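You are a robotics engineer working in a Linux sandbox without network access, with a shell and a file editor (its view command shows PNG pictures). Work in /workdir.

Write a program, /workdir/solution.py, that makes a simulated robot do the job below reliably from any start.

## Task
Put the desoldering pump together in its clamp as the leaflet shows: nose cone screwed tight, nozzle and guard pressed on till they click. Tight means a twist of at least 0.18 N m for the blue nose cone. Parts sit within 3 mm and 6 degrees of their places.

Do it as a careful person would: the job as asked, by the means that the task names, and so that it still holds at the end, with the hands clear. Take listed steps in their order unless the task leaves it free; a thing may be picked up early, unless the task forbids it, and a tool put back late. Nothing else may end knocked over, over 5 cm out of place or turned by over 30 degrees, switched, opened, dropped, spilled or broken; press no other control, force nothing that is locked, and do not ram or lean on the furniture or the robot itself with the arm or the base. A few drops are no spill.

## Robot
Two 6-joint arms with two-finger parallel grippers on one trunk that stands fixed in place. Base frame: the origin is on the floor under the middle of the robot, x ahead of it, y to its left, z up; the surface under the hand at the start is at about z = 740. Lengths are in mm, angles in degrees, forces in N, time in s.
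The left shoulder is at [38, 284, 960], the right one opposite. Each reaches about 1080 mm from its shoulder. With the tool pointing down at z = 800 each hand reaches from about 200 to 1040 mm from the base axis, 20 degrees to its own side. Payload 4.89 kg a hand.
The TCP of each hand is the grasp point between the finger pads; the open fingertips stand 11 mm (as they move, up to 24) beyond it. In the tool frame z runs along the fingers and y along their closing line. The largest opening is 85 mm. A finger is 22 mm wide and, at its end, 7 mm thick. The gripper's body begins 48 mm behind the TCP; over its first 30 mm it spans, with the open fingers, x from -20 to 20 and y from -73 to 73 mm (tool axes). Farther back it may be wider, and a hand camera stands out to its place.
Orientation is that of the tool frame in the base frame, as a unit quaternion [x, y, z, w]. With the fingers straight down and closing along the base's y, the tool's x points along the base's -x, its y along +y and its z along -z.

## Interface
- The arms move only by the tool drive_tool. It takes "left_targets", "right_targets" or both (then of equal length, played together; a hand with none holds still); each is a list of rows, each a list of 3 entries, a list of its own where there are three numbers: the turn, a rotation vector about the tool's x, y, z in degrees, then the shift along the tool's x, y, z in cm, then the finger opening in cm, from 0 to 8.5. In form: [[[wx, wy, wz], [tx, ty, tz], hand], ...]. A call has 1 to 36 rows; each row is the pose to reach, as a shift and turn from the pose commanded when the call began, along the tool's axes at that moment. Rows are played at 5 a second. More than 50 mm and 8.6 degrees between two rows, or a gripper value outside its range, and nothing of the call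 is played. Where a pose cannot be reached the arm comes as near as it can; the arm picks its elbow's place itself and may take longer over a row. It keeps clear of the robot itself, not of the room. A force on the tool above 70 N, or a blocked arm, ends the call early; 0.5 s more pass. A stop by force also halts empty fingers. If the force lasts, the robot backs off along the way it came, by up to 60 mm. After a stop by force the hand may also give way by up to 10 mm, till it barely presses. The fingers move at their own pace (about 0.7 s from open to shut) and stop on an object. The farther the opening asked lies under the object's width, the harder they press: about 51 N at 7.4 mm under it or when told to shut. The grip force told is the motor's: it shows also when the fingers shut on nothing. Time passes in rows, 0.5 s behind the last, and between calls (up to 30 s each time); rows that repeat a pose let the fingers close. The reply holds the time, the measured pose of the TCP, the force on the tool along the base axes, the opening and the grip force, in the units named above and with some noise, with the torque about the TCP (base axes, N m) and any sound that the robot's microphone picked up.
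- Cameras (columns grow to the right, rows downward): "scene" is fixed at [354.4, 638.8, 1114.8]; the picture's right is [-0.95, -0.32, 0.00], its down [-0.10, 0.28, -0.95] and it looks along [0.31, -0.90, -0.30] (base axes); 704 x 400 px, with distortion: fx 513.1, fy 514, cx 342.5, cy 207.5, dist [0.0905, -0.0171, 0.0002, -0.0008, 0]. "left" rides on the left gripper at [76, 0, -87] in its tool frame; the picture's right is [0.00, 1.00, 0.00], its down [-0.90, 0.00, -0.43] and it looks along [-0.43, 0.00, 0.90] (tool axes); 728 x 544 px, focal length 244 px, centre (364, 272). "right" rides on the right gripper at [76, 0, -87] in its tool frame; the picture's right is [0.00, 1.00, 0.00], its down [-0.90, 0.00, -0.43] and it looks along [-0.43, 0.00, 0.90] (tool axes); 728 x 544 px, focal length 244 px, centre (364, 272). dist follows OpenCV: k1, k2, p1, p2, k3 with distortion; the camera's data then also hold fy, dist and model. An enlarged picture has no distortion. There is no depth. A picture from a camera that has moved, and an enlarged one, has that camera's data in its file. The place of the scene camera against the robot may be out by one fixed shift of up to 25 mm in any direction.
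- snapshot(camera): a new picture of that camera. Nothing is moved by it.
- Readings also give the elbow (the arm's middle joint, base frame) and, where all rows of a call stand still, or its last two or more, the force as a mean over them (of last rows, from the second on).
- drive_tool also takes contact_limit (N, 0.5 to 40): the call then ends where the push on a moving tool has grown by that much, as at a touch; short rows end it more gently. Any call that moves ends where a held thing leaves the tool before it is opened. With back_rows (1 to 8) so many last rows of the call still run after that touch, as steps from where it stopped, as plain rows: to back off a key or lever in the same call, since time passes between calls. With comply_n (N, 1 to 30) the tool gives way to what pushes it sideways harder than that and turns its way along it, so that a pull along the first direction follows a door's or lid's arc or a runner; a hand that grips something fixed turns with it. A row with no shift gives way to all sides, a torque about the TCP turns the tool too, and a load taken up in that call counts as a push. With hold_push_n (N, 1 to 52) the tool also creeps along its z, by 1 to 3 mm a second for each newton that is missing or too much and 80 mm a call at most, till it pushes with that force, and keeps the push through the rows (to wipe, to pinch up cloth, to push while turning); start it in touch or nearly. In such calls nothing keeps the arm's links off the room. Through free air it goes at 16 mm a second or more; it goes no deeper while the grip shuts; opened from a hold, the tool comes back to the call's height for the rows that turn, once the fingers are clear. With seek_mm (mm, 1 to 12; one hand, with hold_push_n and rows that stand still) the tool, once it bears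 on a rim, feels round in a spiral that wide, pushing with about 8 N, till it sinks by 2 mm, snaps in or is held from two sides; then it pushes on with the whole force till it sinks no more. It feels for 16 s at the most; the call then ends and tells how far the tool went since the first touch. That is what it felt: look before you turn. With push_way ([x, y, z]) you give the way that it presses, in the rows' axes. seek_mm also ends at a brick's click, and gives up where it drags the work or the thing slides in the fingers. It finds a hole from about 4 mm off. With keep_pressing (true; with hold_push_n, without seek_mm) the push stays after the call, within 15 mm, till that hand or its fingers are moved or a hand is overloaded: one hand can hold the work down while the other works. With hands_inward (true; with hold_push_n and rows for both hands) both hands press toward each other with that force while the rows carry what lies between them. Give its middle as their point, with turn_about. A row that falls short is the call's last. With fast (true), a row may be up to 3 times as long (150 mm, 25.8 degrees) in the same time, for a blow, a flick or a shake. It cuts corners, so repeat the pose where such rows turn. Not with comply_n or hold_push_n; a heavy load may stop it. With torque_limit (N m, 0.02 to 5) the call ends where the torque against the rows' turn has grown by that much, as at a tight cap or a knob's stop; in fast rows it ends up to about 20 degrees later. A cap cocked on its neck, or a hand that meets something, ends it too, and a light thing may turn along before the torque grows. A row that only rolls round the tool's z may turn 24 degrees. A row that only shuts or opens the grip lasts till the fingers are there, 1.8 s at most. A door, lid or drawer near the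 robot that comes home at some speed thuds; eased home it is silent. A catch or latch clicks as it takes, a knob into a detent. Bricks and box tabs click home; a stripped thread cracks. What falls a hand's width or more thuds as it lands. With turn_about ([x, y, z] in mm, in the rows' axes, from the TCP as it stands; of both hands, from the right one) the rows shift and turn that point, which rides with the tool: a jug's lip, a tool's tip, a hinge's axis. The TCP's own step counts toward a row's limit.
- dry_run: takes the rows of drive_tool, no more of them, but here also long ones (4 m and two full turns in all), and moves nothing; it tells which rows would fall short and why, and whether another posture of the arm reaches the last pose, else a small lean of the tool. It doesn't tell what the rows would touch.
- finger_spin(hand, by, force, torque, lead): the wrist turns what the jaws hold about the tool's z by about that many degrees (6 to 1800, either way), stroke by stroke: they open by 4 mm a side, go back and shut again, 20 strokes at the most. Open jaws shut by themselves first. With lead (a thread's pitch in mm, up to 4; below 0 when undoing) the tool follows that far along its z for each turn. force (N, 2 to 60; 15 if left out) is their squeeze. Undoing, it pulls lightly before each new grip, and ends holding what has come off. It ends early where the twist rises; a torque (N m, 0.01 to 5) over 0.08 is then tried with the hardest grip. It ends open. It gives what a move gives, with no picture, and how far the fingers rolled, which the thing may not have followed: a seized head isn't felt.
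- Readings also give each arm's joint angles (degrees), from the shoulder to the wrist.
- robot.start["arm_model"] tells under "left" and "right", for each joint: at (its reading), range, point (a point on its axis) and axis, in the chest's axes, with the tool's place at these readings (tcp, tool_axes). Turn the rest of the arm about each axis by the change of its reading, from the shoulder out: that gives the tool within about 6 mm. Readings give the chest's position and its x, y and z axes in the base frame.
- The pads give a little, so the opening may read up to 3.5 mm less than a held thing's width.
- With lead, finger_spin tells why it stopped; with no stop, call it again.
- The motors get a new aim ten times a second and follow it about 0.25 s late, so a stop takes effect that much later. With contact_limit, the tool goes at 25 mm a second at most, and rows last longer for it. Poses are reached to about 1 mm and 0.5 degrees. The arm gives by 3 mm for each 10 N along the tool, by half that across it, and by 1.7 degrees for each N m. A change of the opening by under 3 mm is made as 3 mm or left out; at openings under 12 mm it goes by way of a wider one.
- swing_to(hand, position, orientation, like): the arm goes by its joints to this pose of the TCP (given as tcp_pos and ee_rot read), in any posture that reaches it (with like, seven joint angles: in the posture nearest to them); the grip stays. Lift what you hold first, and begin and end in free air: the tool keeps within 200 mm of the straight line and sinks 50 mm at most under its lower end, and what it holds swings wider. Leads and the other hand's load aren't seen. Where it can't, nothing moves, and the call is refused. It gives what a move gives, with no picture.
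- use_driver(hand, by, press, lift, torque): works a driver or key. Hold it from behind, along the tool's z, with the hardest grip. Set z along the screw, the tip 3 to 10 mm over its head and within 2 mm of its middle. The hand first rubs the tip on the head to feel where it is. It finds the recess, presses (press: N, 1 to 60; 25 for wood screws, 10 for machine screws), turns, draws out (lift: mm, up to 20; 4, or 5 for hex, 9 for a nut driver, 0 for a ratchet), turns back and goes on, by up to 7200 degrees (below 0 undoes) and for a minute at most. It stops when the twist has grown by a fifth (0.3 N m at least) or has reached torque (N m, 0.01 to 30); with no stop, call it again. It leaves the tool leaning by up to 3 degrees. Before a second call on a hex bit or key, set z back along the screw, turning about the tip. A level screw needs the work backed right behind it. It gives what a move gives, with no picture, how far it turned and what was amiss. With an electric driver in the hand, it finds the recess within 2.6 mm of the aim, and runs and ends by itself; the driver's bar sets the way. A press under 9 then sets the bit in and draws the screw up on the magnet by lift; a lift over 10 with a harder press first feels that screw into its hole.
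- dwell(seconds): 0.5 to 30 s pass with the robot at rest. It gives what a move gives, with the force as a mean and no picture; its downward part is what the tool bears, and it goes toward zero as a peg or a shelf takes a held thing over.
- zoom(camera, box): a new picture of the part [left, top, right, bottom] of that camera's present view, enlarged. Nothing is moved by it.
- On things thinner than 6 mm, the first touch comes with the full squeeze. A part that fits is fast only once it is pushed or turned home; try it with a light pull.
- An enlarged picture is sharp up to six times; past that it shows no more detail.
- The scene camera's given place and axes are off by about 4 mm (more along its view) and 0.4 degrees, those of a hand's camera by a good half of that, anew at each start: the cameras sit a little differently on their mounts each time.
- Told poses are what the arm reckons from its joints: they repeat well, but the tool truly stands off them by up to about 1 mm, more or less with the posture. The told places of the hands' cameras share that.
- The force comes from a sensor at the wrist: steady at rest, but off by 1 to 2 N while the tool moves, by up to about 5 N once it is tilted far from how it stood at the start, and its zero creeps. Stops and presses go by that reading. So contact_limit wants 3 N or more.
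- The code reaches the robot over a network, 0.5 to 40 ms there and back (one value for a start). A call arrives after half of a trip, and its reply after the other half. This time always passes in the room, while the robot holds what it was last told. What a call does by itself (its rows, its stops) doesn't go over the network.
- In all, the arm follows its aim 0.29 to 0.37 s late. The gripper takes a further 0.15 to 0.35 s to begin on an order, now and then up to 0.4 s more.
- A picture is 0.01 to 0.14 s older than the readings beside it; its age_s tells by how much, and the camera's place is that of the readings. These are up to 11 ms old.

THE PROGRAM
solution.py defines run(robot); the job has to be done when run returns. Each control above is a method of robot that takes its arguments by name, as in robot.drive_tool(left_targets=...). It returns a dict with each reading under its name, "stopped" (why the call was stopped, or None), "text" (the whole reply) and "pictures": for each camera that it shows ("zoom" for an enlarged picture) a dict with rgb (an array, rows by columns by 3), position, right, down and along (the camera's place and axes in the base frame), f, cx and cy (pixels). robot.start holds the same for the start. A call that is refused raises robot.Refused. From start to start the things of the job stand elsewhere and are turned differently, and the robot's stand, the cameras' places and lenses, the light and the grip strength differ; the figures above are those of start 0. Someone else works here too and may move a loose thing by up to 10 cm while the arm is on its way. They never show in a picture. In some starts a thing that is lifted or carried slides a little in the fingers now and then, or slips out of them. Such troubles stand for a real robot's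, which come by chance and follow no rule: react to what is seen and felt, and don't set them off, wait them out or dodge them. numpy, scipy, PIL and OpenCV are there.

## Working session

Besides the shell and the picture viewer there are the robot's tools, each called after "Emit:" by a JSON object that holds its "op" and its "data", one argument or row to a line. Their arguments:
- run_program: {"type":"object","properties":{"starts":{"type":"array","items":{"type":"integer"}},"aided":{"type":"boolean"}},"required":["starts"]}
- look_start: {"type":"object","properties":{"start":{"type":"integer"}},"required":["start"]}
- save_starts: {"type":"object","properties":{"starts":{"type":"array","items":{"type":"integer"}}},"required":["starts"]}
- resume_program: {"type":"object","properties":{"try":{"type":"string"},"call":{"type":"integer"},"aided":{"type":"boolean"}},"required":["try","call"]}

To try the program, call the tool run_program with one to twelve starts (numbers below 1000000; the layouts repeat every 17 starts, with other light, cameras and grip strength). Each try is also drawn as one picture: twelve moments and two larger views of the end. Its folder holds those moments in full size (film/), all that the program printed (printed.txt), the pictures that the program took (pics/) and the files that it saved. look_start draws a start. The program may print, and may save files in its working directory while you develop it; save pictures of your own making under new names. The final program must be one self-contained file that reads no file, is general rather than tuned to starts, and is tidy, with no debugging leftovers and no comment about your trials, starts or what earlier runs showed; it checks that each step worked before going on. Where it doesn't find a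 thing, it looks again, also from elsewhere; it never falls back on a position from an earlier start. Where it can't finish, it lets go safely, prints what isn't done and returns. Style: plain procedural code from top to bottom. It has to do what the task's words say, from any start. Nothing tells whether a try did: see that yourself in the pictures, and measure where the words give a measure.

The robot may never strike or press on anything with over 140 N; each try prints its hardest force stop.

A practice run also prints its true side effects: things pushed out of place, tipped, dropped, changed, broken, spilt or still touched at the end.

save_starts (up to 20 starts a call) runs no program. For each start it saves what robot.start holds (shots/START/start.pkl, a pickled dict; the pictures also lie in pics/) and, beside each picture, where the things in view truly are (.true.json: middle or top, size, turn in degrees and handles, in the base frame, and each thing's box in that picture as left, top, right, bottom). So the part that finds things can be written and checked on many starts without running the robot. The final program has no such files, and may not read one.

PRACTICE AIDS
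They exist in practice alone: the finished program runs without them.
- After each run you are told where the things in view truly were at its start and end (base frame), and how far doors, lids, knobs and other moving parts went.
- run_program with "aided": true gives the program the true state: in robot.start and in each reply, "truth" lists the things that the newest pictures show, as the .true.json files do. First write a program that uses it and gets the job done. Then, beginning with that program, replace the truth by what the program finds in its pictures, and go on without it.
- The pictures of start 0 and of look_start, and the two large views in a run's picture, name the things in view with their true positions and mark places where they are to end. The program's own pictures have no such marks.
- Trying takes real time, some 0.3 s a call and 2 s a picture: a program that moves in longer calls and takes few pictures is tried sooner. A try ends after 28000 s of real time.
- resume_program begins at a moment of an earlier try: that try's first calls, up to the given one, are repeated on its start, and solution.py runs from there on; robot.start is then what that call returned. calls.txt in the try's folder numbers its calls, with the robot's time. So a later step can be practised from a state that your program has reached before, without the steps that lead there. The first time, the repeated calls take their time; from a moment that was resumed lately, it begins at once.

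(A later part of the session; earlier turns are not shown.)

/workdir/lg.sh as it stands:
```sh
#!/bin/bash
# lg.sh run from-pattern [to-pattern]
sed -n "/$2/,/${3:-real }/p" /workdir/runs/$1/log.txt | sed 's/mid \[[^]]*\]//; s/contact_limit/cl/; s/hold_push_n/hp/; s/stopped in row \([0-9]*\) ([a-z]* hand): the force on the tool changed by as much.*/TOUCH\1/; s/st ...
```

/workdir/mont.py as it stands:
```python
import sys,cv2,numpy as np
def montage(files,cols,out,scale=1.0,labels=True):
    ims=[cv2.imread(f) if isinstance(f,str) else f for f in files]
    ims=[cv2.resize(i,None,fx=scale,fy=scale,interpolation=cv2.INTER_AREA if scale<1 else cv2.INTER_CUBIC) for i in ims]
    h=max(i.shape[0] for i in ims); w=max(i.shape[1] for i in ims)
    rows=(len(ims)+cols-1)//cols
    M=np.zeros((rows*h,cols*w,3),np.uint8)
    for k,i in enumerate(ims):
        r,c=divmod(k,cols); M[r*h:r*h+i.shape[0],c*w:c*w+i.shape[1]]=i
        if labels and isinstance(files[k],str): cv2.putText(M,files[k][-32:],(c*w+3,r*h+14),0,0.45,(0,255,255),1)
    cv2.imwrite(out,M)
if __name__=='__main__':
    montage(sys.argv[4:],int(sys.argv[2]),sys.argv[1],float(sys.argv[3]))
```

Emit:
{"op": "run_program", "data": {
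  "starts": [68,69,70,71,73,74,75,76,77,78,79,81]
}}

```text
start 68: the program ran to its end; ended at 1543 s after 710 calls; force stops 0; side effects: none; picture: runs/024_start68/film.png
truly, at the start (base frame, mm): clamped pump barrel middle [634.0, -42.0, 813.0], turned 70.0 degrees; long steel spring middle [664.0, 172.0, 796.0], turned -101.0 degrees; orange piston middle [651.0, 103.0, 775.0], turned -101.0 degrees; black piston seal middle [603.0, 184.0, 762.0], turned -101.0 degrees; red fibre gasket middle [590.0, 115.0, 760.0], turned -101.0 degrees; blue nose cone middle [664.0, -181.0, 772.0], turned -33.0 degrees; white nozzle middle [644.0, -279.0, 756.0], turned -169.0 degrees; yellow nozzle guard middle [615.0, -232.0, 759.0], turned 86.0 degrees; blue work t-shirt middle [752.0, 356.0, 783.0], its own corners (two of the hem, then the upper outer ends) [[870.0, 288.0, 742.0], [759.0, 358.0, 741.0], [783.0, 487.0, 741.0], [761.0, 244.0, 741.0]], the middle of its top edge [635.0, 389.0, 743.0], 14% lying open; piston rest middle [628.0, 143.0, 755.0], turned -101.0 degrees; nozzle rest middle [624.0, -233.0, 751.0], turned -80.0 degrees
truly, at the end (base frame, mm): clamped pump barrel middle [634.0, -42.0, 813.0], turned 70.0 degrees; long steel spring middle [633.0, -42.0, 826.0], turned 53.0 degrees; orange piston middle [634.0, -42.0, 878.0], turned 41.0 degrees; black piston seal middle [634.0, -42.0, 890.0], turned 67.0 degrees; red fibre gasket middle [634.0, -42.0, 877.0], turned 28.0 degrees; blue nose cone middle [634.0, -42.0, 901.0], turned -6.0 degrees; yellow nozzle guard middle [634.0, -42.0, 937.0], turned -66.0 degrees; nozzle rest middle [624.0, -233.0, 751.0], turned -80.0 degrees; piston rest middle [628.0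, 143.0, 755.0], turned -101.0 degrees; blue work t-shirt middle [752.0, 356.0, 783.0], its own corners (two of the hem, then the upper outer ends) [[870.0, 288.0, 742.0], [759.0, 358.0, 741.0], [783.0, 487.0, 741.0], [761.0, 244.0, 741.0]], the middle of its top edge [635.0, 389.0, 743.0], 14% lying open
spring: injected drop
spring: the spring slipped out of the fingers
spring: the spring is not on the barrel
spring: the fingers did not get hold of the spring
spring: the fingers did not get hold of the spring
piston: injected drop
piston: the piston did not go in
piston: the piston did not go in
piston: the piston did not go in
seal: injected drop
gasket: injected drop
nose cone: injected drop
nozzle: injected drop
nozzle: the fingers did not get hold of the nozzle
guard: injected drop
guard: the guard is not to be made out in the fingers
guard: the guard is not to be made out in the fingers
guard: the guard is not to be made out in the fingers
The pump is together.

start 69: the program ran to its end; ended at 377 s after 177 calls; force stops 0; side effects: none; picture: runs/024_start69/film.png
truly, at the start (base frame, mm): clamped pump barrel middle [631.0, -16.0, 813.0], turned -98.0 degrees; long steel spring middle [697.0, 215.0, 796.0], turned -97.0 degrees; orange piston middle [689.0, 145.0, 775.0], turned -97.0 degrees; black piston seal middle [636.0, 223.0, 762.0], turned -97.0 degrees; red fibre gasket middle [627.0, 153.0, 760.0], turned -97.0 degrees; blue nose cone middle [705.0, -200.0, 772.0], turned 74.0 degrees; white nozzle middle [653.0, -153.0, 756.0], turned -22.0 degrees; yellow nozzle guard middle [631.0, -217.0, 763.0], turned -92.0 degrees; nozzle rest middle [664.0, -183.0, 751.0], turned -92.0 degrees; piston rest middle [663.0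, 184.0, 755.0], turned -97.0 degrees; blue work t-shirt middle [778.0, 412.0, 783.0], its own corners (two of the hem, then the upper outer ends) [[899.0, 350.0, 742.0], [784.0, 415.0, 741.0], [803.0, 545.0, 741.0], [792.0, 301.0, 741.0]], the middle of its top edge [660.0, 440.0, 743.0], 14% lying open
truly, at the end (base frame, mm): clamped pump barrel middle [631.0, -16.0, 813.0], turned -98.0 degrees; long steel spring middle [635.0, 325.0, 750.0], turned -99.0 degrees; orange piston middle [689.0, 145.0, 775.0], turned -97.0 degrees; black piston seal middle [629.0, 227.0, 761.0], turned -105.0 degrees; red fibre gasket middle [627.0, 153.0, 760.0], turned -97.0 degrees; blue nose cone middle [705.0, -200.0, 772.0], turned 74.0 degrees; white nozzle middle [653.0, -153.0, 756.0], turned -22.0 degrees; yellow nozzle guard middle [631.0, -217.0, 763.0], turned -92.0 degrees; piston rest middle [663.0, 184.0, 755.0], turned -97.0 degrees; nozzle rest middle [664.0, -183.0, 751.0], turned -92.0 degrees
spring: injected drop
spring: no clear way for the right hand
spring: no clear way for the right hand
spring: no clear way for the right hand
spring: no clear way for the right hand
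spring: no clear way for the right hand
spring: no clear way for the right hand
spring: no clear way for the right hand
Not fitted: spring, piston, seal, gasket, nose cone, nozzle, guard

start 70: the program ran to its end; ended at 1183 s after 547 calls; force stops 0; side effects: none; picture: runs/024_start70/film.png
truly, at the start (base frame, mm): clamped pump barrel middle [712.0, 88.0, 813.0], turned -72.0 degrees; long steel spring middle [716.0, 288.0, 796.0], turned -82.0 degrees; orange piston middle [727.0, 219.0, 775.0], turned -82.0 degrees; black piston seal middle [655.0, 279.0, 762.0], turned -82.0 degrees; red fibre gasket middle [665.0, 209.0, 760.0], turned -82.0 degrees; blue nose cone middle [743.0, -136.0, 772.0], turned 141.0 degrees; white nozzle middle [761.0, -68.0, 756.0], turned -123.0 degrees; yellow nozzle guard middle [795.0, -58.0, 759.0], turned -150.0 degrees; piston rest middle [692.0, 249.0, 755.0], turned -82.0 degrees; nozzle rest middle [757.0, -112.0, 751.0], turned -83.0 degrees; blue work t-shirt middle [755.0, 493.0, 783.0], its own corners (two of the hem, then the upper outer ends) [[885.0, 453.0, 742.0], [761.0, 497.0, 741.0], [757.0, 628.0, 741.0], [789.0, 386.0, 741.0]], the middle of its top edge [634.0, 500.0, 743.0], 14% lying open
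truly, at the end (base frame, mm): clamped pump barrel middle [712.0, 88.0, 813.0], turned -73.0 degrees; long steel spring middle [713.0, 88.0, 826.0], turned 130.0 degrees; orange piston middle [712.0, 88.0, 878.0], turned -105.0 degrees; black piston seal middle [713.0, 88.0, 889.0], turned 170.0 degrees; red fibre gasket middle [712.0, 88.0, 877.0], turned 6.0 degrees; blue nose cone middle [712.0, 88.0, 901.0], turned 110.0 degrees; white nozzle middle [680.0, -18.0, 746.0], turned -18.0 degrees; yellow nozzle guard middle [797.0, -57.0, 759.0], turned -150.0 degrees; blue work t-shirt middle [755.0, 493.0, 783.0], its own corners (two of the hem, then the upper outer ends) [[885.0, 453.0, 742.0], [761.0, 497.0, 741.0], [757.0, 628.0, 741.0], [789.0, 386.0, 741.0]], the middle of its top edge [634.0, 500.0, 743.0], 14% lying open; piston rest middle [692.0, 249.0, 755.0], turned -82.0 degrees
spring: injected drop
piston: injected drop
seal: injected drop
gasket: injected drop
nose cone: injected drop
nozzle: injected drop
nozzle: the fingers did not get hold of the nozzle
nozzle: the fingers did not get hold of the nozzle
nozzle: the fingers did not get hold of the nozzle
nozzle: the fingers did not get hold of the nozzle
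nozzle: the nozzle is not where it was
nozzle: the fingers did not get hold of the nozzle
nozzle: the fingers did not get hold of the nozzle
Not fitted: nozzle, guard

start 71: the program ran to its end; ended at 353 s after 171 calls; force stops 0; side effects: none; picture: runs/024_start71/film.png
truly, at the start (base frame, mm): clamped pump barrel middle [662.0, -14.0, 813.0], turned 127.0 degrees; long steel spring middle [700.0, 226.0, 796.0], turned -85.0 degrees; orange piston middle [706.0, 156.0, 775.0], turned -85.0 degrees; black piston seal middle [638.0, 221.0, 762.0], turned -85.0 degrees; red fibre gasket middle [644.0, 151.0, 760.0], turned -85.0 degrees; blue nose cone middle [724.0, -206.0, 772.0], turned -88.0 degrees; white nozzle middle [663.0, -174.0, 769.0], turned -88.0 degrees; yellow nozzle guard middle [731.0, -162.0, 759.0], turned -84.0 degrees; piston rest middle [673.0, 188.0, 755.0], turned -85.0 degrees; blue work t-shirt middle [790.0, 405.0, 783.0], its own corners (two of the hem, then the upper outer ends) [[911.0, 342.0, 742.0], [797.0, 407.0, 741.0], [815.0, 537.0, 741.0], [805.0, 293.0, 741.0]], the middle of its top edge [672.0, 432.0, 743.0], 14% lying open; nozzle rest middle [696.0, -207.0, 751.0], turned -88.0 degrees
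truly, at the end (base frame, mm): clamped pump barrel middle [662.0, -14.0, 813.0], turned 127.0 degrees; long steel spring middle [734.0, 61.0, 750.0], turned -118.0 degrees; orange piston middle [706.0, 157.0, 775.0], turned -85.0 degrees; black piston seal middle [638.0, 221.0, 762.0], turned -85.0 degrees; red fibre gasket middle [644.0, 151.0, 760.0], turned -85.0 degrees; blue nose cone middle [724.0, -206.0, 772.0], turned -88.0 degrees; white nozzle middle [663.0, -174.0, 769.0], turned -88.0 degrees; yellow nozzle guard middle [731.0, -162.0, 759.0], turned -84.0 degrees; piston rest middle [673.0, 188.0, 755.0], turned -85.0 degrees; nozzle rest middle [696.0, -207.0, 751.0], turned -88.0 degrees
spring: injected drop
spring: the spring is not where it was
spring: no clear way for the right hand
spring: no clear way for the right hand
spring: no clear way for the right hand
spring: no clear way for the right hand
spring: no clear way for the right hand
spring: no clear way for the right hand
Not fitted: spring, piston, seal, gasket, nose cone, nozzle, guard

start 73: the program ran to its end; ended at 541 s after 243 calls; force stops 0; side effects: none; picture: runs/024_start73/film.png
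truly, at the start (base frame, mm): clamped pump barrel middle [648.0, 63.0, 813.0], turned 169.0 degrees; long steel spring middle [661.0, 287.0, 796.0], turned -82.0 degrees; orange piston middle [671.0, 218.0, 775.0], turned -82.0 degrees; black piston seal middle [600.0, 279.0, 762.0], turned -82.0 degrees; red fibre gasket middle [609.0, 209.0, 760.0], turned -82.0 degrees; blue nose cone middle [744.0, -83.0, 772.0], turned -163.0 degrees; white nozzle middle [751.0, -148.0, 756.0], turned 145.0 degrees; yellow nozzle guard middle [691.0, -144.0, 759.0], turned -9.0 degrees; piston rest middle [636.0, 248.0, 755.0], turned -82.0 degrees; blue work t-shirt middle [729.0, 498.0, 783.0], its own corners (two of the hem, then the upper outer ends) [[857.0, 451.0, 742.0], [736.0, 501.0, 741.0], [739.0, 632.0, 741.0], [757.0, 389.0, 741.0]], the middle of its top edge [609.0, 511.0, 743.0], 14% lying open; nozzle rest middle [706.0, -127.0, 751.0], turned -78.0 degrees; desoldering pump leaflet middle [909.0, 122.0, 873.0], turned -85.0 degrees
truly, at the end (base frame, mm): clamped pump barrel middle [648.0, 63.0, 813.0], turned 169.0 degrees; long steel spring middle [540.0, 124.0, 750.0], turned 58.0 degrees; orange piston middle [671.0, 218.0, 775.0], turned -82.0 degrees; black piston seal middle [600.0, 279.0, 762.0], turned -82.0 degrees; red fibre gasket middle [609.0, 210.0, 760.0], turned -83.0 degrees; blue nose cone middle [744.0, -83.0, 772.0], turned -163.0 degrees; white nozzle middle [751.0, -148.0, 756.0], turned 145.0 degrees; yellow nozzle guard middle [691.0, -144.0, 759.0], turned -9.0 degrees; piston rest middle [636.0, 248.0, 755.0], turned -82.0 degrees; blue work t-shirt middle [729.0, 498.0, 783.0], its own corners (two of the hem, then the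 upper outer ends) [[857.0, 451.0, 742.0], [736.0, 501.0, 741.0], [739.0, 632.0, 741.0], [757.0, 389.0, 741.0]], the middle of its top edge [609.0, 511.0, 743.0], 14% lying open; nozzle rest middle [706.0, -127.0, 751.0], turned -78.0 degrees
spring: injected drop
spring: the fingers did not get hold of the spring
spring: no steady plan for taking the spring
spring: the fingers did not get hold of the spring
spring: the spring is not where it was
spring: the spring is not where it was
spring: the spring is not where it was
spring: the spring is not where it was
Not fitted: spring, piston, seal, gasket, nose cone, nozzle, guard

start 74: the program ran to its end; ended at 1153 s after 590 calls; force stops 0; side effects: none; picture: runs/024_start74/film.png
truly, at the start (base frame, mm): clamped pump barrel middle [812.0, 49.0, 813.0], turned -6.0 degrees; long steel spring middle [778.0, 262.0, 796.0], turned -77.0 degrees; orange piston middle [794.0, 194.0, 775.0], turned -77.0 degrees; black piston seal middle [718.0, 248.0, 762.0], turned -77.0 degrees; red fibre gasket middle [733.0, 180.0, 760.0], turned -77.0 degrees; blue nose cone middle [881.0, -148.0, 772.0], turned -94.0 degrees; white nozzle middle [803.0, -184.0, 756.0], turned -18.0 degrees; yellow nozzle guard middle [825.0, -146.0, 759.0], turned 19.0 degrees; blue work t-shirt middle [822.0, 462.0, 783.0], its own corners (two of the hem, then the upper outer ends) [[953.0, 424.0, 742.0], [828.0, 465.0, 741.0], [821.0, 596.0, 741.0], [857.0, 356.0, 741.0]], the middle of its top edge [701.0, 466.0, 743.0], 14% lying open; piston rest middle [757.0, 221.0, 755.0], turned -77.0 degrees; nozzle rest middle [853.0, -147.0, 751.0], turned -94.0 degrees
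truly, at the end (base frame, mm): clamped pump barrel middle [749.0, 53.0, 813.0], turned -6.0 degrees; long steel spring middle [749.0, 54.0, 827.0], turned 80.0 degrees; orange piston middle [749.0, 53.0, 878.0], turned -113.0 degrees; black piston seal middle [750.0, 53.0, 889.0], turned 91.0 degrees; red fibre gasket middle [750.0, 53.0, 877.0], turned -176.0 degrees; blue nose cone middle [850.0, 38.0, 758.0], turned 64.0 degrees; white nozzle middle [803.0, -184.0, 756.0], turned -18.0 degrees; yellow nozzle guard middle [825.0, -146.0, 759.0], turned 19.0 degrees
left: the barrel is not where it was
spring: injected drop
piston: injected drop
seal: injected drop
gasket: injected drop
nose cone: injected drop
nose cone: the nose cone is not to be found
nose cone: the nose cone is not to be found
nose cone: the nose cone is not to be found
nose cone: the nose cone is not to be found
nose cone: the nose cone is not to be found
nose cone: the nose cone is not to be found
nose cone: the nose cone is not to be found
Not fitted: nose cone, nozzle, guard

start 75: the program ran to its end; ended at 1473 s after 652 calls; force stops 2, the hardest at 79 N; side effects: none; picture: runs/024_start75/film.png
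truly, at the start (base frame, mm): clamped pump barrel middle [610.0, -6.0, 813.0], turned 156.0 degrees; long steel spring middle [657.0, 218.0, 796.0], turned -97.0 degrees; orange piston middle [648.0, 149.0, 775.0], turned -97.0 degrees; black piston seal middle [596.0, 226.0, 762.0], turned -97.0 degrees; red fibre gasket middle [587.0, 157.0, 760.0], turned -97.0 degrees; blue nose cone middle [641.0, -230.0, 772.0], turned -112.0 degrees; white nozzle middle [583.0, -143.0, 756.0], turned -31.0 degrees; yellow nozzle guard middle [588.0, -230.0, 763.0], turned -95.0 degrees; nozzle rest middle [623.0, -198.0, 751.0], turned -95.0 degrees; desoldering pump leaflet middle [858.0, -65.0, 873.0], turned -88.0 degrees; piston rest middle [623.0, 187.0, 755.0], turned -97.0 degrees; blue work t-shirt middle [762.0, 399.0, 783.0], its own corners (two of the hem, then the upper outer ends) [[879.0, 328.0, 742.0], [769.0, 401.0, 741.0], [796.0, 529.0, 741.0], [769.0, 287.0, 741.0]], the middle of its top edge [646.0, 434.0, 743.0], 14% lying open
truly, at the end (base frame, mm): clamped pump barrel middle [610.0, -5.0, 813.0], turned 156.0 degrees; long steel spring middle [610.0, -5.0, 826.0], turned -70.0 degrees; orange piston middle [610.0, -5.0, 878.0], turned -116.0 degrees; black piston seal middle [610.0, -5.0, 890.0], turned -129.0 degrees; red fibre gasket middle [610.0, -5.0, 877.0], turned -120.0 degrees; blue nose cone middle [610.0, -5.0, 901.0], turned -92.0 degrees; white nozzle middle [309.0, -285.0, 746.0], turned -57.0 degrees; yellow nozzle guard middle [588.0, -230.0, 763.0], turned -95.0 degrees; piston rest middle [623.0, 187.0, 755.0], turned -97.0 degrees; nozzle rest middle [623.0, -198.0, 751.0], turned -95.0 degrees
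spring: injected drop
spring: the fingers did not get hold of the spring
spring: the fingers did not get hold of the spring
spring: the spring is not where it was
piston: injected drop
seal: injected drop
gasket: injected drop
nose cone: injected drop
nozzle: injected drop
nozzle: the right hand fell short of its goal
nozzle: the right hand fell short of its goal
nozzle: the right hand fell short of its goal
nozzle: the right hand fell short of its goal
nozzle: the right hand fell short of its goal
nozzle: the right hand fell short of its goal
nozzle: the right hand fell short of its goal
Not fitted: nozzle, guard

start 76: the program ran to its end; ended at 1299 s after 617 calls; force stops 0; side effects: none; picture: runs/024_start76/film.png
truly, at the start (base frame, mm): clamped pump barrel middle [676.0, -88.0, 813.0], turned -95.0 degrees; long steel spring middle [746.0, 153.0, 796.0], turned -86.0 degrees; orange piston middle [722.0, 147.0, 762.0], turned 28.0 degrees; black piston seal middle [684.0, 148.0, 762.0], turned -86.0 degrees; red fibre gasket middle [689.0, 78.0, 760.0], turned -86.0 degrees; blue nose cone middle [718.0, -283.0, 772.0], turned -32.0 degrees; white nozzle middle [694.0, -240.0, 769.0], turned -133.0 degrees; yellow nozzle guard middle [646.0, -290.0, 763.0], turned -133.0 degrees; piston rest middle [719.0, 115.0, 755.0], turned -86.0 degrees; nozzle rest middle [693.0, -287.0, 751.0], turned -133.0 degrees
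truly, at the end (base frame, mm): clamped pump barrel middle [676.0, -88.0, 813.0], turned -95.0 degrees; long steel spring middle [676.0, -88.0, 826.0], turned -111.0 degrees; orange piston middle [676.0, -88.0, 878.0], turned -37.0 degrees; black piston seal middle [665.0, -15.0, 744.0], turned -30.0 degrees; red fibre gasket middle [689.0, 78.0, 760.0], turned -86.0 degrees; blue nose cone middle [718.0, -283.0, 772.0], turned -32.0 degrees; white nozzle middle [694.0, -240.0, 769.0], turned -133.0 degrees; yellow nozzle guard middle [646.0, -290.0, 763.0], turned -133.0 degrees; nozzle rest middle [693.0, -287.0, 751.0], turned -133.0 degrees; piston rest middle [719.0, 115.0, 755.0], turned -86.0 degrees
spring: injected drop
piston: injected drop
piston: the piston is not where it was
piston: the piston slipped out of the fingers
piston: the piston is not on the barrel
seal: injected drop
seal: the right hand fell short of its goal
seal: the right hand fell short of its goal
seal: the right hand fell short of its goal
seal: the right hand fell short of its goal
seal: the right hand fell short of its goal
seal: the right hand fell short of its goal
seal: the right hand fell short of its goal
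Not fitted: seal, gasket, nose cone, nozzle, guard

start 77: the program ran to its end; ended at 1187 s after 556 calls; force stops 0; side effects: none; picture: runs/024_start77/film.png
truly, at the start (base frame, mm): clamped pump barrel middle [626.0, 98.0, 813.0], turned -147.0 degrees; long steel spring middle [649.0, 333.0, 796.0], turned -84.0 degrees; orange piston middle [694.0, 187.0, 752.0], turned -160.0 degrees; black piston seal middle [587.0, 326.0, 762.0], turned -84.0 degrees; red fibre gasket middle [595.0, 256.0, 760.0], turned -84.0 degrees; blue nose cone middle [679.0, -108.0, 772.0], turned 110.0 degrees; white nozzle middle [667.0, -57.0, 756.0], turned 13.0 degrees; yellow nozzle guard middle [672.0, -19.0, 759.0], turned -164.0 degrees; piston rest middle [623.0, 295.0, 755.0], turned -84.0 degrees; nozzle rest middle [679.0, -62.0, 751.0], turned -83.0 degrees; blue work t-shirt middle [722.0, 535.0, 783.0], its own corners (two of the hem, then the upper outer ends) [[847.0, 482.0, 742.0], [728.0, 538.0, 741.0], [737.0, 669.0, 741.0], [744.0, 425.0, 741.0]], the middle of its top edge [602.0, 554.0, 743.0], 14% lying open; desoldering pump leaflet middle [891.0, 130.0, 873.0], turned -83.0 degrees
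truly, at the end (base frame, mm): clamped pump barrel middle [626.0, 98.0, 813.0], turned -147.0 degrees; long steel spring middle [626.0, 97.0, 826.0], turned -146.0 degrees; orange piston middle [626.0, 98.0, 878.0], turned -159.0 degrees; black piston seal middle [626.0, 98.0, 890.0], turned 24.0 degrees; red fibre gasket middle [626.0, 98.0, 877.0], turned -106.0 degrees; blue nose cone middle [626.0, 98.0, 901.0], turned 140.0 degrees; white nozzle middle [626.0, 98.0, 930.0], turned -64.0 degrees; yellow nozzle guard middle [626.0, 98.0, 937.0], turned -94.0 degrees; piston rest middle [623.0, 295.0, 755.0], turned -84.0 degrees; blue work t-shirt middle [722.0, 535.0, 783.0], its own corners (two of the hem, then the upper outer ends) [[847.0, 482.0, 742.0], [728.0, 538.0, 741.0], [737.0, 669.0, 741.0], [744.0, 425.0, 741.0]], the middle of its top edge [602.0, 554.0, 743.0], 14% lying open; nozzle rest middle [679.0, -62.0, 751.0], turned -83.0 degrees
spring: injected drop
piston: injected drop
seal: injected drop
gasket: injected drop
nose cone: injected drop
nose cone: the nose cone sat badly in the fingers
nozzle: injected drop
guard: injected drop
The pump is together.

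start 78: the program ran to its end; ended at 262 s after 130 calls; force stops 0; side effects: none; picture: runs/024_start78/film.png
truly, at the start (base frame, mm): clamped pump barrel middle [730.0, -19.0, 813.0], turned 78.0 degrees; long steel spring middle [767.0, 182.0, 796.0], turned -93.0 degrees; orange piston middle [763.0, 112.0, 775.0], turned -93.0 degrees; black piston seal middle [705.0, 185.0, 762.0], turned -93.0 degrees; red fibre gasket middle [701.0, 115.0, 760.0], turned -93.0 degrees; blue nose cone middle [738.0, -235.0, 772.0], turned -114.0 degrees; white nozzle middle [716.0, -176.0, 756.0], turned 22.0 degrees; yellow nozzle guard middle [671.0, -201.0, 759.0], turned 36.0 degrees; blue work t-shirt middle [865.0, 369.0, 783.0], its own corners (two of the hem, then the upper outer ends) [[979.0, 295.0, 742.0], [871.0, 371.0, 741.0], [903.0, 498.0, 741.0], [868.0, 257.0, 741.0]], the middle of its top edge [750.0, 408.0, 743.0], 14% lying open; nozzle rest middle [713.0, -224.0, 751.0], turned -114.0 degrees; piston rest middle [735.0, 148.0, 755.0], turned -93.0 degrees; desoldering pump leaflet middle [982.0, -88.0, 873.0], turned -90.0 degrees
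truly, at the end (base frame, mm): clamped pump barrel middle [730.0, -19.0, 813.0], turned 78.0 degrees; long steel spring middle [686.0, 317.0, 750.0], turned -74.0 degrees; orange piston middle [763.0, 112.0, 775.0], turned -93.0 degrees; black piston seal middle [705.0, 186.0, 762.0], turned -94.0 degrees; red fibre gasket middle [701.0, 115.0, 760.0], turned -93.0 degrees; blue nose cone middle [738.0, -235.0, 772.0], turned -114.0 degrees; white nozzle middle [716.0, -176.0, 756.0], turned 22.0 degrees; yellow nozzle guard middle [671.0, -201.0, 759.0], turned 36.0 degrees; nozzle rest middle [713.0, -224.0, 751.0], turned -114.0 degrees; piston rest middle [735.0, 148.0, 755.0], turned -93.0 degrees
spring: injected drop
spring: no clear way for the right hand
spring: no clear way for the right hand
spring: no clear way for the right hand
spring: no clear way for the right hand
spring: no clear way for the right hand
spring: no clear way for the right hand
spring: no clear way for the right hand
Not fitted: spring, piston, seal, gasket, nose cone, nozzle, guard

start 79: the program ran to its end; ended at 1038 s after 486 calls; force stops 0; side effects: none; picture: runs/024_start79/film.png
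truly, at the start (base frame, mm): clamped pump barrel middle [817.0, -31.0, 813.0], turned -17.0 degrees; long steel spring middle [826.0, 207.0, 796.0], turned -85.0 degrees; orange piston middle [832.0, 137.0, 775.0], turned -85.0 degrees; black piston seal middle [764.0, 202.0, 762.0], turned -85.0 degrees; red fibre gasket middle [770.0, 132.0, 760.0], turned -85.0 degrees; blue nose cone middle [887.0, -142.0, 772.0], turned -93.0 degrees; white nozzle middle [850.0, -174.0, 756.0], turned 122.0 degrees; yellow nozzle guard middle [810.0, -234.0, 759.0], turned 1.0 degrees; piston rest middle [799.0, 170.0, 755.0], turned -85.0 degrees; nozzle rest middle [852.0, -200.0, 751.0], turned -80.0 degrees; blue work t-shirt middle [876.0, 401.0, 783.0], its own corners (two of the hem, then the upper outer ends) [[1004.0, 355.0, 742.0], [882.0, 404.0, 741.0], [884.0, 535.0, 741.0], [905.0, 292.0, 741.0]], the middle of its top edge [755.0, 413.0, 743.0], 14% lying open
truly, at the end (base frame, mm): clamped pump barrel middle [817.0, -31.0, 813.0], turned -17.0 degrees; long steel spring middle [817.0, -30.0, 826.0], turned -98.0 degrees; orange piston middle [817.0, -31.0, 878.0], turned 129.0 degrees; black piston seal middle [817.0, -31.0, 889.0], turned -54.0 degrees; red fibre gasket middle [818.0, -31.0, 877.0], turned -52.0 degrees; blue nose cone middle [817.0, -31.0, 901.0], turned -73.0 degrees; white nozzle middle [817.0, -31.0, 930.0], turned -135.0 degrees; yellow nozzle guard middle [817.0, -31.0, 937.0], turned -135.0 degrees
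spring: injected drop
piston: injected drop
seal: injected drop
gasket: injected drop
nose cone: injected drop
nozzle: injected drop
guard: injected drop
The pump is together.

start 81: the program ran to its end; ended at 1872 s after 834 calls; force stops 0; side effects: none; picture: runs/024_start81/film.png
truly, at the start (base frame, mm): clamped pump barrel middle [846.0, -21.0, 813.0], turned 42.0 degrees; long steel spring middle [917.0, 200.0, 796.0], turned -95.0 degrees; orange piston middle [922.0, 162.0, 773.0], turned -11.0 degrees; black piston seal middle [855.0, 205.0, 762.0], turned -95.0 degrees; red fibre gasket middle [849.0, 135.0, 760.0], turned -95.0 degrees; blue nose cone middle [914.0, -179.0, 772.0], turned -165.0 degrees; white nozzle middle [835.0, -164.0, 756.0], turned -58.0 degrees; yellow nozzle guard middle [827.0, -221.0, 759.0], turned -8.0 degrees; nozzle rest middle [873.0, -217.0, 751.0], turned -91.0 degrees
truly, at the end (base frame, mm): clamped pump barrel middle [846.0, -21.0, 813.0], turned 42.0 degrees; long steel spring middle [845.0, -21.0, 827.0], turned -62.0 degrees; orange piston middle [846.0, -21.0, 878.0], turned 159.0 degrees; black piston seal middle [846.0, -21.0, 890.0], turned 157.0 degrees; red fibre gasket middle [847.0, -21.0, 877.0], turned -115.0 degrees; blue nose cone middle [846.0, -21.0, 901.0], turned 20.0 degrees; white nozzle middle [846.0, -21.0, 930.0], turned 37.0 degrees; yellow nozzle guard middle [846.0, -21.0, 937.0], turned 161.0 degrees
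spring: injected drop
spring: the fingers did not get hold of the spring
spring: the fingers did not get hold of the spring
spring: the spring slipped out of the fingers
spring: the spring is not on the barrel
piston: injected drop
piston: the piston is not to be found
seal: injected drop
gasket: injected drop
nose cone: injected drop
nose cone: the fingers did not get hold of the nose cone
nose cone: the fingers did not get hold of the nose cone
nose cone: the fingers did not get hold of the nose cone
nose cone: the fingers did not get hold of the nose cone
nose cone: the fingers did not get hold of the nose cone
nozzle: injected drop
guard: injected drop
The pump is together.
```

```bash
cd /workdir && for s in 69 71 78; do echo == $s; W=200 ./lg.sh 024_start$s "DROPPED spring" | head -28; done
```

```text
== 69
 170.8 DROPPED spring from [695.1 186.2 826.4]
 172.3 drive l 3 [695.6, 185.7, 930.8] off [ 0. -0.1 0.1] F [0.4, 0.7, 0.2] Tz 0.0 op 18.5 0.0 {} 
 172.3 PRINT spring: injected drop
 174.0 drive l 3 [695.6, 185.7, 930.8] off [ 0. -0. 0.] F [-0.1, 0.7, 0.2] Tz 0.0 op 28.5 0.2 {} 
 180.5 survey rim [630.4 -16.4 887. ] boards [(1, array([ 663.5, -184.5]), 267), (0, array([665.5, 184.5]), 262)] known ['piston', 'seal', 'gasket', 'nose cone', 'nozzle', 'guard']
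 180.5 inspect spring [1]
 192.2 fit [37, 38] <spring [718. 214.4 741.4] tilt 2.7 hd -180> sup 0.06 moved [18.2 -0.9 -8.6]
 192.2 inspect spring [13]
 203.7 fit [39, 40] <spring [638.1 186.5 758.9] tilt 89.0 hd 59> sup 0.35 moved 
 203.7 inspect spring [13]
 214.5 fit [41, 42] <spring [656.7 215.5 758.4] tilt 88.5 hd 60> sup 0.36 moved 
 222.4 inspect spring [13]
 233.4 fit [45, 46] <spring [622.4 -42.5 756. ] tilt 2.6 hd -54> sup 0.08 moved 
 233.4 inspect spring [13]
 246.9 fit [47, 48] <spring [643.2 196.8 760. ] tilt 89.9 hd 58> sup 0.57 moved 
 246.9 pick_up spring
 246.9 plan_grasp grasp(left cost 3.1 fit False at [664. 240.3 780. ] lean 15 pitch 90 hold [-20.2 0. 48. ] open 30)
 252.9 fit [49] <spring [643.5 196.2 760.9] tilt 90.6 hd 58> sup 0.61 moved [ 0.4 -0.5 0.5]
 252.9 plan_grasp grasp(left cost 2.3 fit False at [664.4 240. 780.2] lean 15 pitch 90 hold [-20.2 0. 48. ] open 30)
 259.4 drive l 13 [664.2, 240.4, 780.1] off [-0.2 0.4 -0.1] F [0.3, -0.2, -0.4] Tz -0.01 op 30.0 0.0 {'cl': 6} 
 261.3 drive l 3 [664.2, 240.4, 780.2] off [-0.1 0.3 0. ] F [0.5, -0.4, -0.3] Tz 0.0 op 21.1 16.8 {} 
 263.2 drive l 6 [664.3, 240.6, 787.1] off [ 0. 0.4 -0.1] F [0.3, -0.4, -1.5] Tz -0.02 op 21.1 17.7 {'cl': 7} 
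 265.0 lay_down left
 270.2 drive l 7 [637.9, 324.3, 778.6] off [ 0.5 -0.3 -0. ] F [0.1, 1.0, 0.8] Tz 0.03 op 21.1 17.9 {'cl': 5} 
 272.9 drive l 11 [637.6, 324.3, 770.9] off [ 0.2 -0.3 3.3] F [0.3, 0.9, 1.6] Tz -0.01 op 20.7 17.3 {'cl': 4} TOUCH11
 274.5 drive l 3 [637.5, 324.3, 770.9] off [-0.1 0. 0. ] F [0.0, 1.2, 0.9] Tz -0.01 op 33.3 0.0 {} 
 282.3 survey rim [630.4 -16.4 887. ] boards [(0, array([665.5, 184.5]), 262), (1, array([ 663.5, -184.5]), 267)] known ['piston', 'gasket', 'nose cone', 'nozzle', 'guard']
 282.3 inspect spring [1]
== 71
 160.7 DROPPED spring from [702.9 146.4 830. ]
 162.1 drive l 3 [702.7, 146.4, 934.1] off [ 0.1 0. -0.1] F [0.2, 0.4, 0.1] Tz -0.02 op 18.9 0.0 {} 
 162.1 PRINT spring: injected drop
 163.9 drive l 3 [702.7, 146.4, 934.1] off [ 0. 0. -0.] F [0.3, 0.7, 0.0] Tz -0.03 op 28.8 0.0 {} 
 171.0 survey rim [662.6 -14.5 887. ] boards [(0, array([672.5, 189.5]), -85), (1, array([ 696.5, -208. ]), -88)] known ['piston', 'seal', 'gasket', 'nose cone', 'nozzle', 'guard']
 171.0 inspect spring [1]
 182.3 fit [37, 38] <spring [699.3 227. 750. ] tilt 0.0 hd 0> sup 0.00 moved [0. 0. 0.]
 182.3 inspect spring [13]
 192.7 fit [39, 40] <spring [660.8 19.1 762. ] tilt 92.2 hd 74> sup 0.41 moved 
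 192.7 pick_up spring
 192.7 plan_grasp grasp(left cost 4.0 fit True at [686.5 111.2 777.1] lean 12 pitch 80 hold [-18.9 0. 94.9] open 36)
 197.2 fit [41] <spring [665. 29.8 763.8] tilt 94.5 hd 75> sup 0.33 moved [ 4.1 10.7 1.9]
 197.2 PRINT spring: the spring is not where it was
 203.4 survey rim [662.6 -14.5 887. ] boards [(0, array([672.5, 189.5]), -85), (1, array([ 696.5, -208. ]), -88)] known ['piston', 'seal', 'gasket', 'nose cone', 'nozzle', 'guard']
 203.4 inspect spring [1]
 214.7 fit [44, 45] <spring [699.3 227. 750. ] tilt 0.0 hd 0> sup 0.00 moved [0. 0. 0.]
 214.7 inspect spring [13]
 225.2 fit [46, 47] <spring [661.3 18.9 760.7] tilt 91.9 hd 75> sup 0.39 moved 
 225.2 inspect spring [13]
 236.4 fit [48, 49] <spring [670.4 58.5 764. ] tilt 94.4 hd 73> sup 0.49 moved 
 236.4 pick_up spring
 236.4 plan_grasp grasp(left cost 1.5 fit False at [684.1 104.4 784.1] lean 4 pitch 90 hold [-20.2 0. 46.5] open 36)
 241.8 fit [50] <spring [671.1 53.2 769.9] tilt 97.4 hd 75> sup 0.39 moved [ 0.7 -5.3 2.4]
 241.8 plan_grasp grasp(left cost 0.8 fit False at [683.3 100.3 786.4] lean 7 pitch 90 hold [-20.2 0. 46.5] open 36)
 244.7 drive l 3 [684.3, 104.9, 820.9] off [-0.2 0.2 -0.2] F [-0.1, 0.2, 0.9] Tz 0.0 op 35.2 0.0 {} 
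 248.0 drive l 13 [683.4, 100.6, 785.9] off [ 0.1 0.3 -0.5] F [-0.4, 0.5, 0.3] Tz 0.0 op 35.2 0.1 {'cl': 6} 
 249.8 drive l 3 [683.3, 100.7, 786.7] off [-0.1 0.3 0.5] F [-0.5, 0.7, 0.7] Tz -0.02 op 20.7 18.6 {} 
 251.6 drive l 6 [683.7, 101.0, 793.0] off [ 0.4 0.5 -0.4] F [-0.2, 0.6, -0.4] Tz -0.02 op 20.7 18.5 {'cl': 7} 
== 78
 165.5 DROPPED spring from [764.8 123.8 870. ]
 167.1 drive l 3 [765.0, 124.4, 974.8] off [-0. 0.3 0.2] F [-0.3, 0.1, -0.4] Tz 0.01 op 18.9 0.0 {} 
 167.1 PRINT spring: injected drop
 168.8 drive l 3 [765.0, 124.4, 974.8] off [-0. 0.2 0.1] F [-0.5, 0.2, -0.3] Tz 0.01 op 28.8 0.2 {} 
 172.7 drive l 3 [750.3, 140.5, 1059.9] off [ 0.4 -0.6 -0.1] F [0.0, -0.1, -0.1] Tz 0.0 op 85.3 0.1 {} 
 175.6 survey rim [729.9 -18.9 887. ] boards [(0, array([735.5, 149. ]), 266), (1, array([ 710., -224.]), 246)] known ['piston', 'seal', 'gasket', 'nose cone', 'nozzle', 'guard']
 175.6 inspect spring [1]
 187.7 fit [37, 38] <spring [767.6 182.1 750. ] tilt 0.0 hd 0> sup 0.00 moved [0. 0. 0.]
 187.7 inspect spring [13]
 195.6 fit [39, 40] <spring [641.8 304.1 748.7] tilt 90.4 hd 16> sup 0.63 moved 
 195.6 pick_up spring
 195.6 plan_grasp grasp(right cost 4.8 fit True at [640.3 303.7 768.4] lean 10 pitch 80 hold [-17.3 0. 94.6] open 36)
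 201.8 PRINT spring: no clear way for the right hand
 208.4 survey rim [729.9 -18.9 887. ] boards [(0, array([735.5, 149. ]), 266), (1, array([ 710., -224.]), 246)] known ['piston', 'seal', 'gasket', 'nose cone', 'nozzle', 'guard', 'spring']
 208.4 pick_up spring
 208.4 plan_grasp grasp(right cost 4.8 fit True at [640.3 303.7 768.4] lean 10 pitch 80 hold [-17.3 0. 94.6] open 36)
 212.8 PRINT spring: no clear way for the right hand
 217.6 survey rim [729.9 -18.9 887. ] boards [(0, array([735.5, 149. ]), 266), (1, array([ 710., -224.]), 246)] known ['piston', 'seal', 'gasket', 'nose cone', 'nozzle', 'guard', 'spring']
 217.6 pick_up spring
 217.6 plan_grasp grasp(right cost 4.8 fit True at [640.3 303.7 768.4] lean 10 pitch 80 hold [-17.3 0. 94.6] open 36)
 222.0 PRINT spring: no clear way for the right hand
 226.8 survey rim [729.9 -18.9 887. ] boards [(0, array([735.5, 149. ]), 266), (1, array([ 710., -224.]), 246)] known ['piston', 'seal', 'gasket', 'nose cone', 'nozzle', 'guard', 'spring']
 226.8 pick_up spring
 226.8 plan_grasp grasp(right cost 4.8 fit True at [640.3 303.7 768.4] lean 10 pitch 80 hold [-17.3 0. 94.6] open 36)
 231.2 PRINT spring: no clear way for the right hand
 235.8 survey rim [729.9 -18.9 887. ] boards [(0, array([735.5, 149. ]), 266), (1, array([ 710., -224.]), 246)] known ['piston', 'seal', 'gasket', 'nose cone', 'nozzle', 'guard', 'spring']
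 235.8 pick_up spring
 235.8 plan_grasp grasp(right cost 4.8 fit True at [640.3 303.7 768.4] lean 10 pitch 80 hold [-17.3 0. 94.6] open 36)
```

```bash
cd /workdir && python3 dv.py 024_start71 3 0.8 39 40 41 48 49 50
```

```text
(no output)
```

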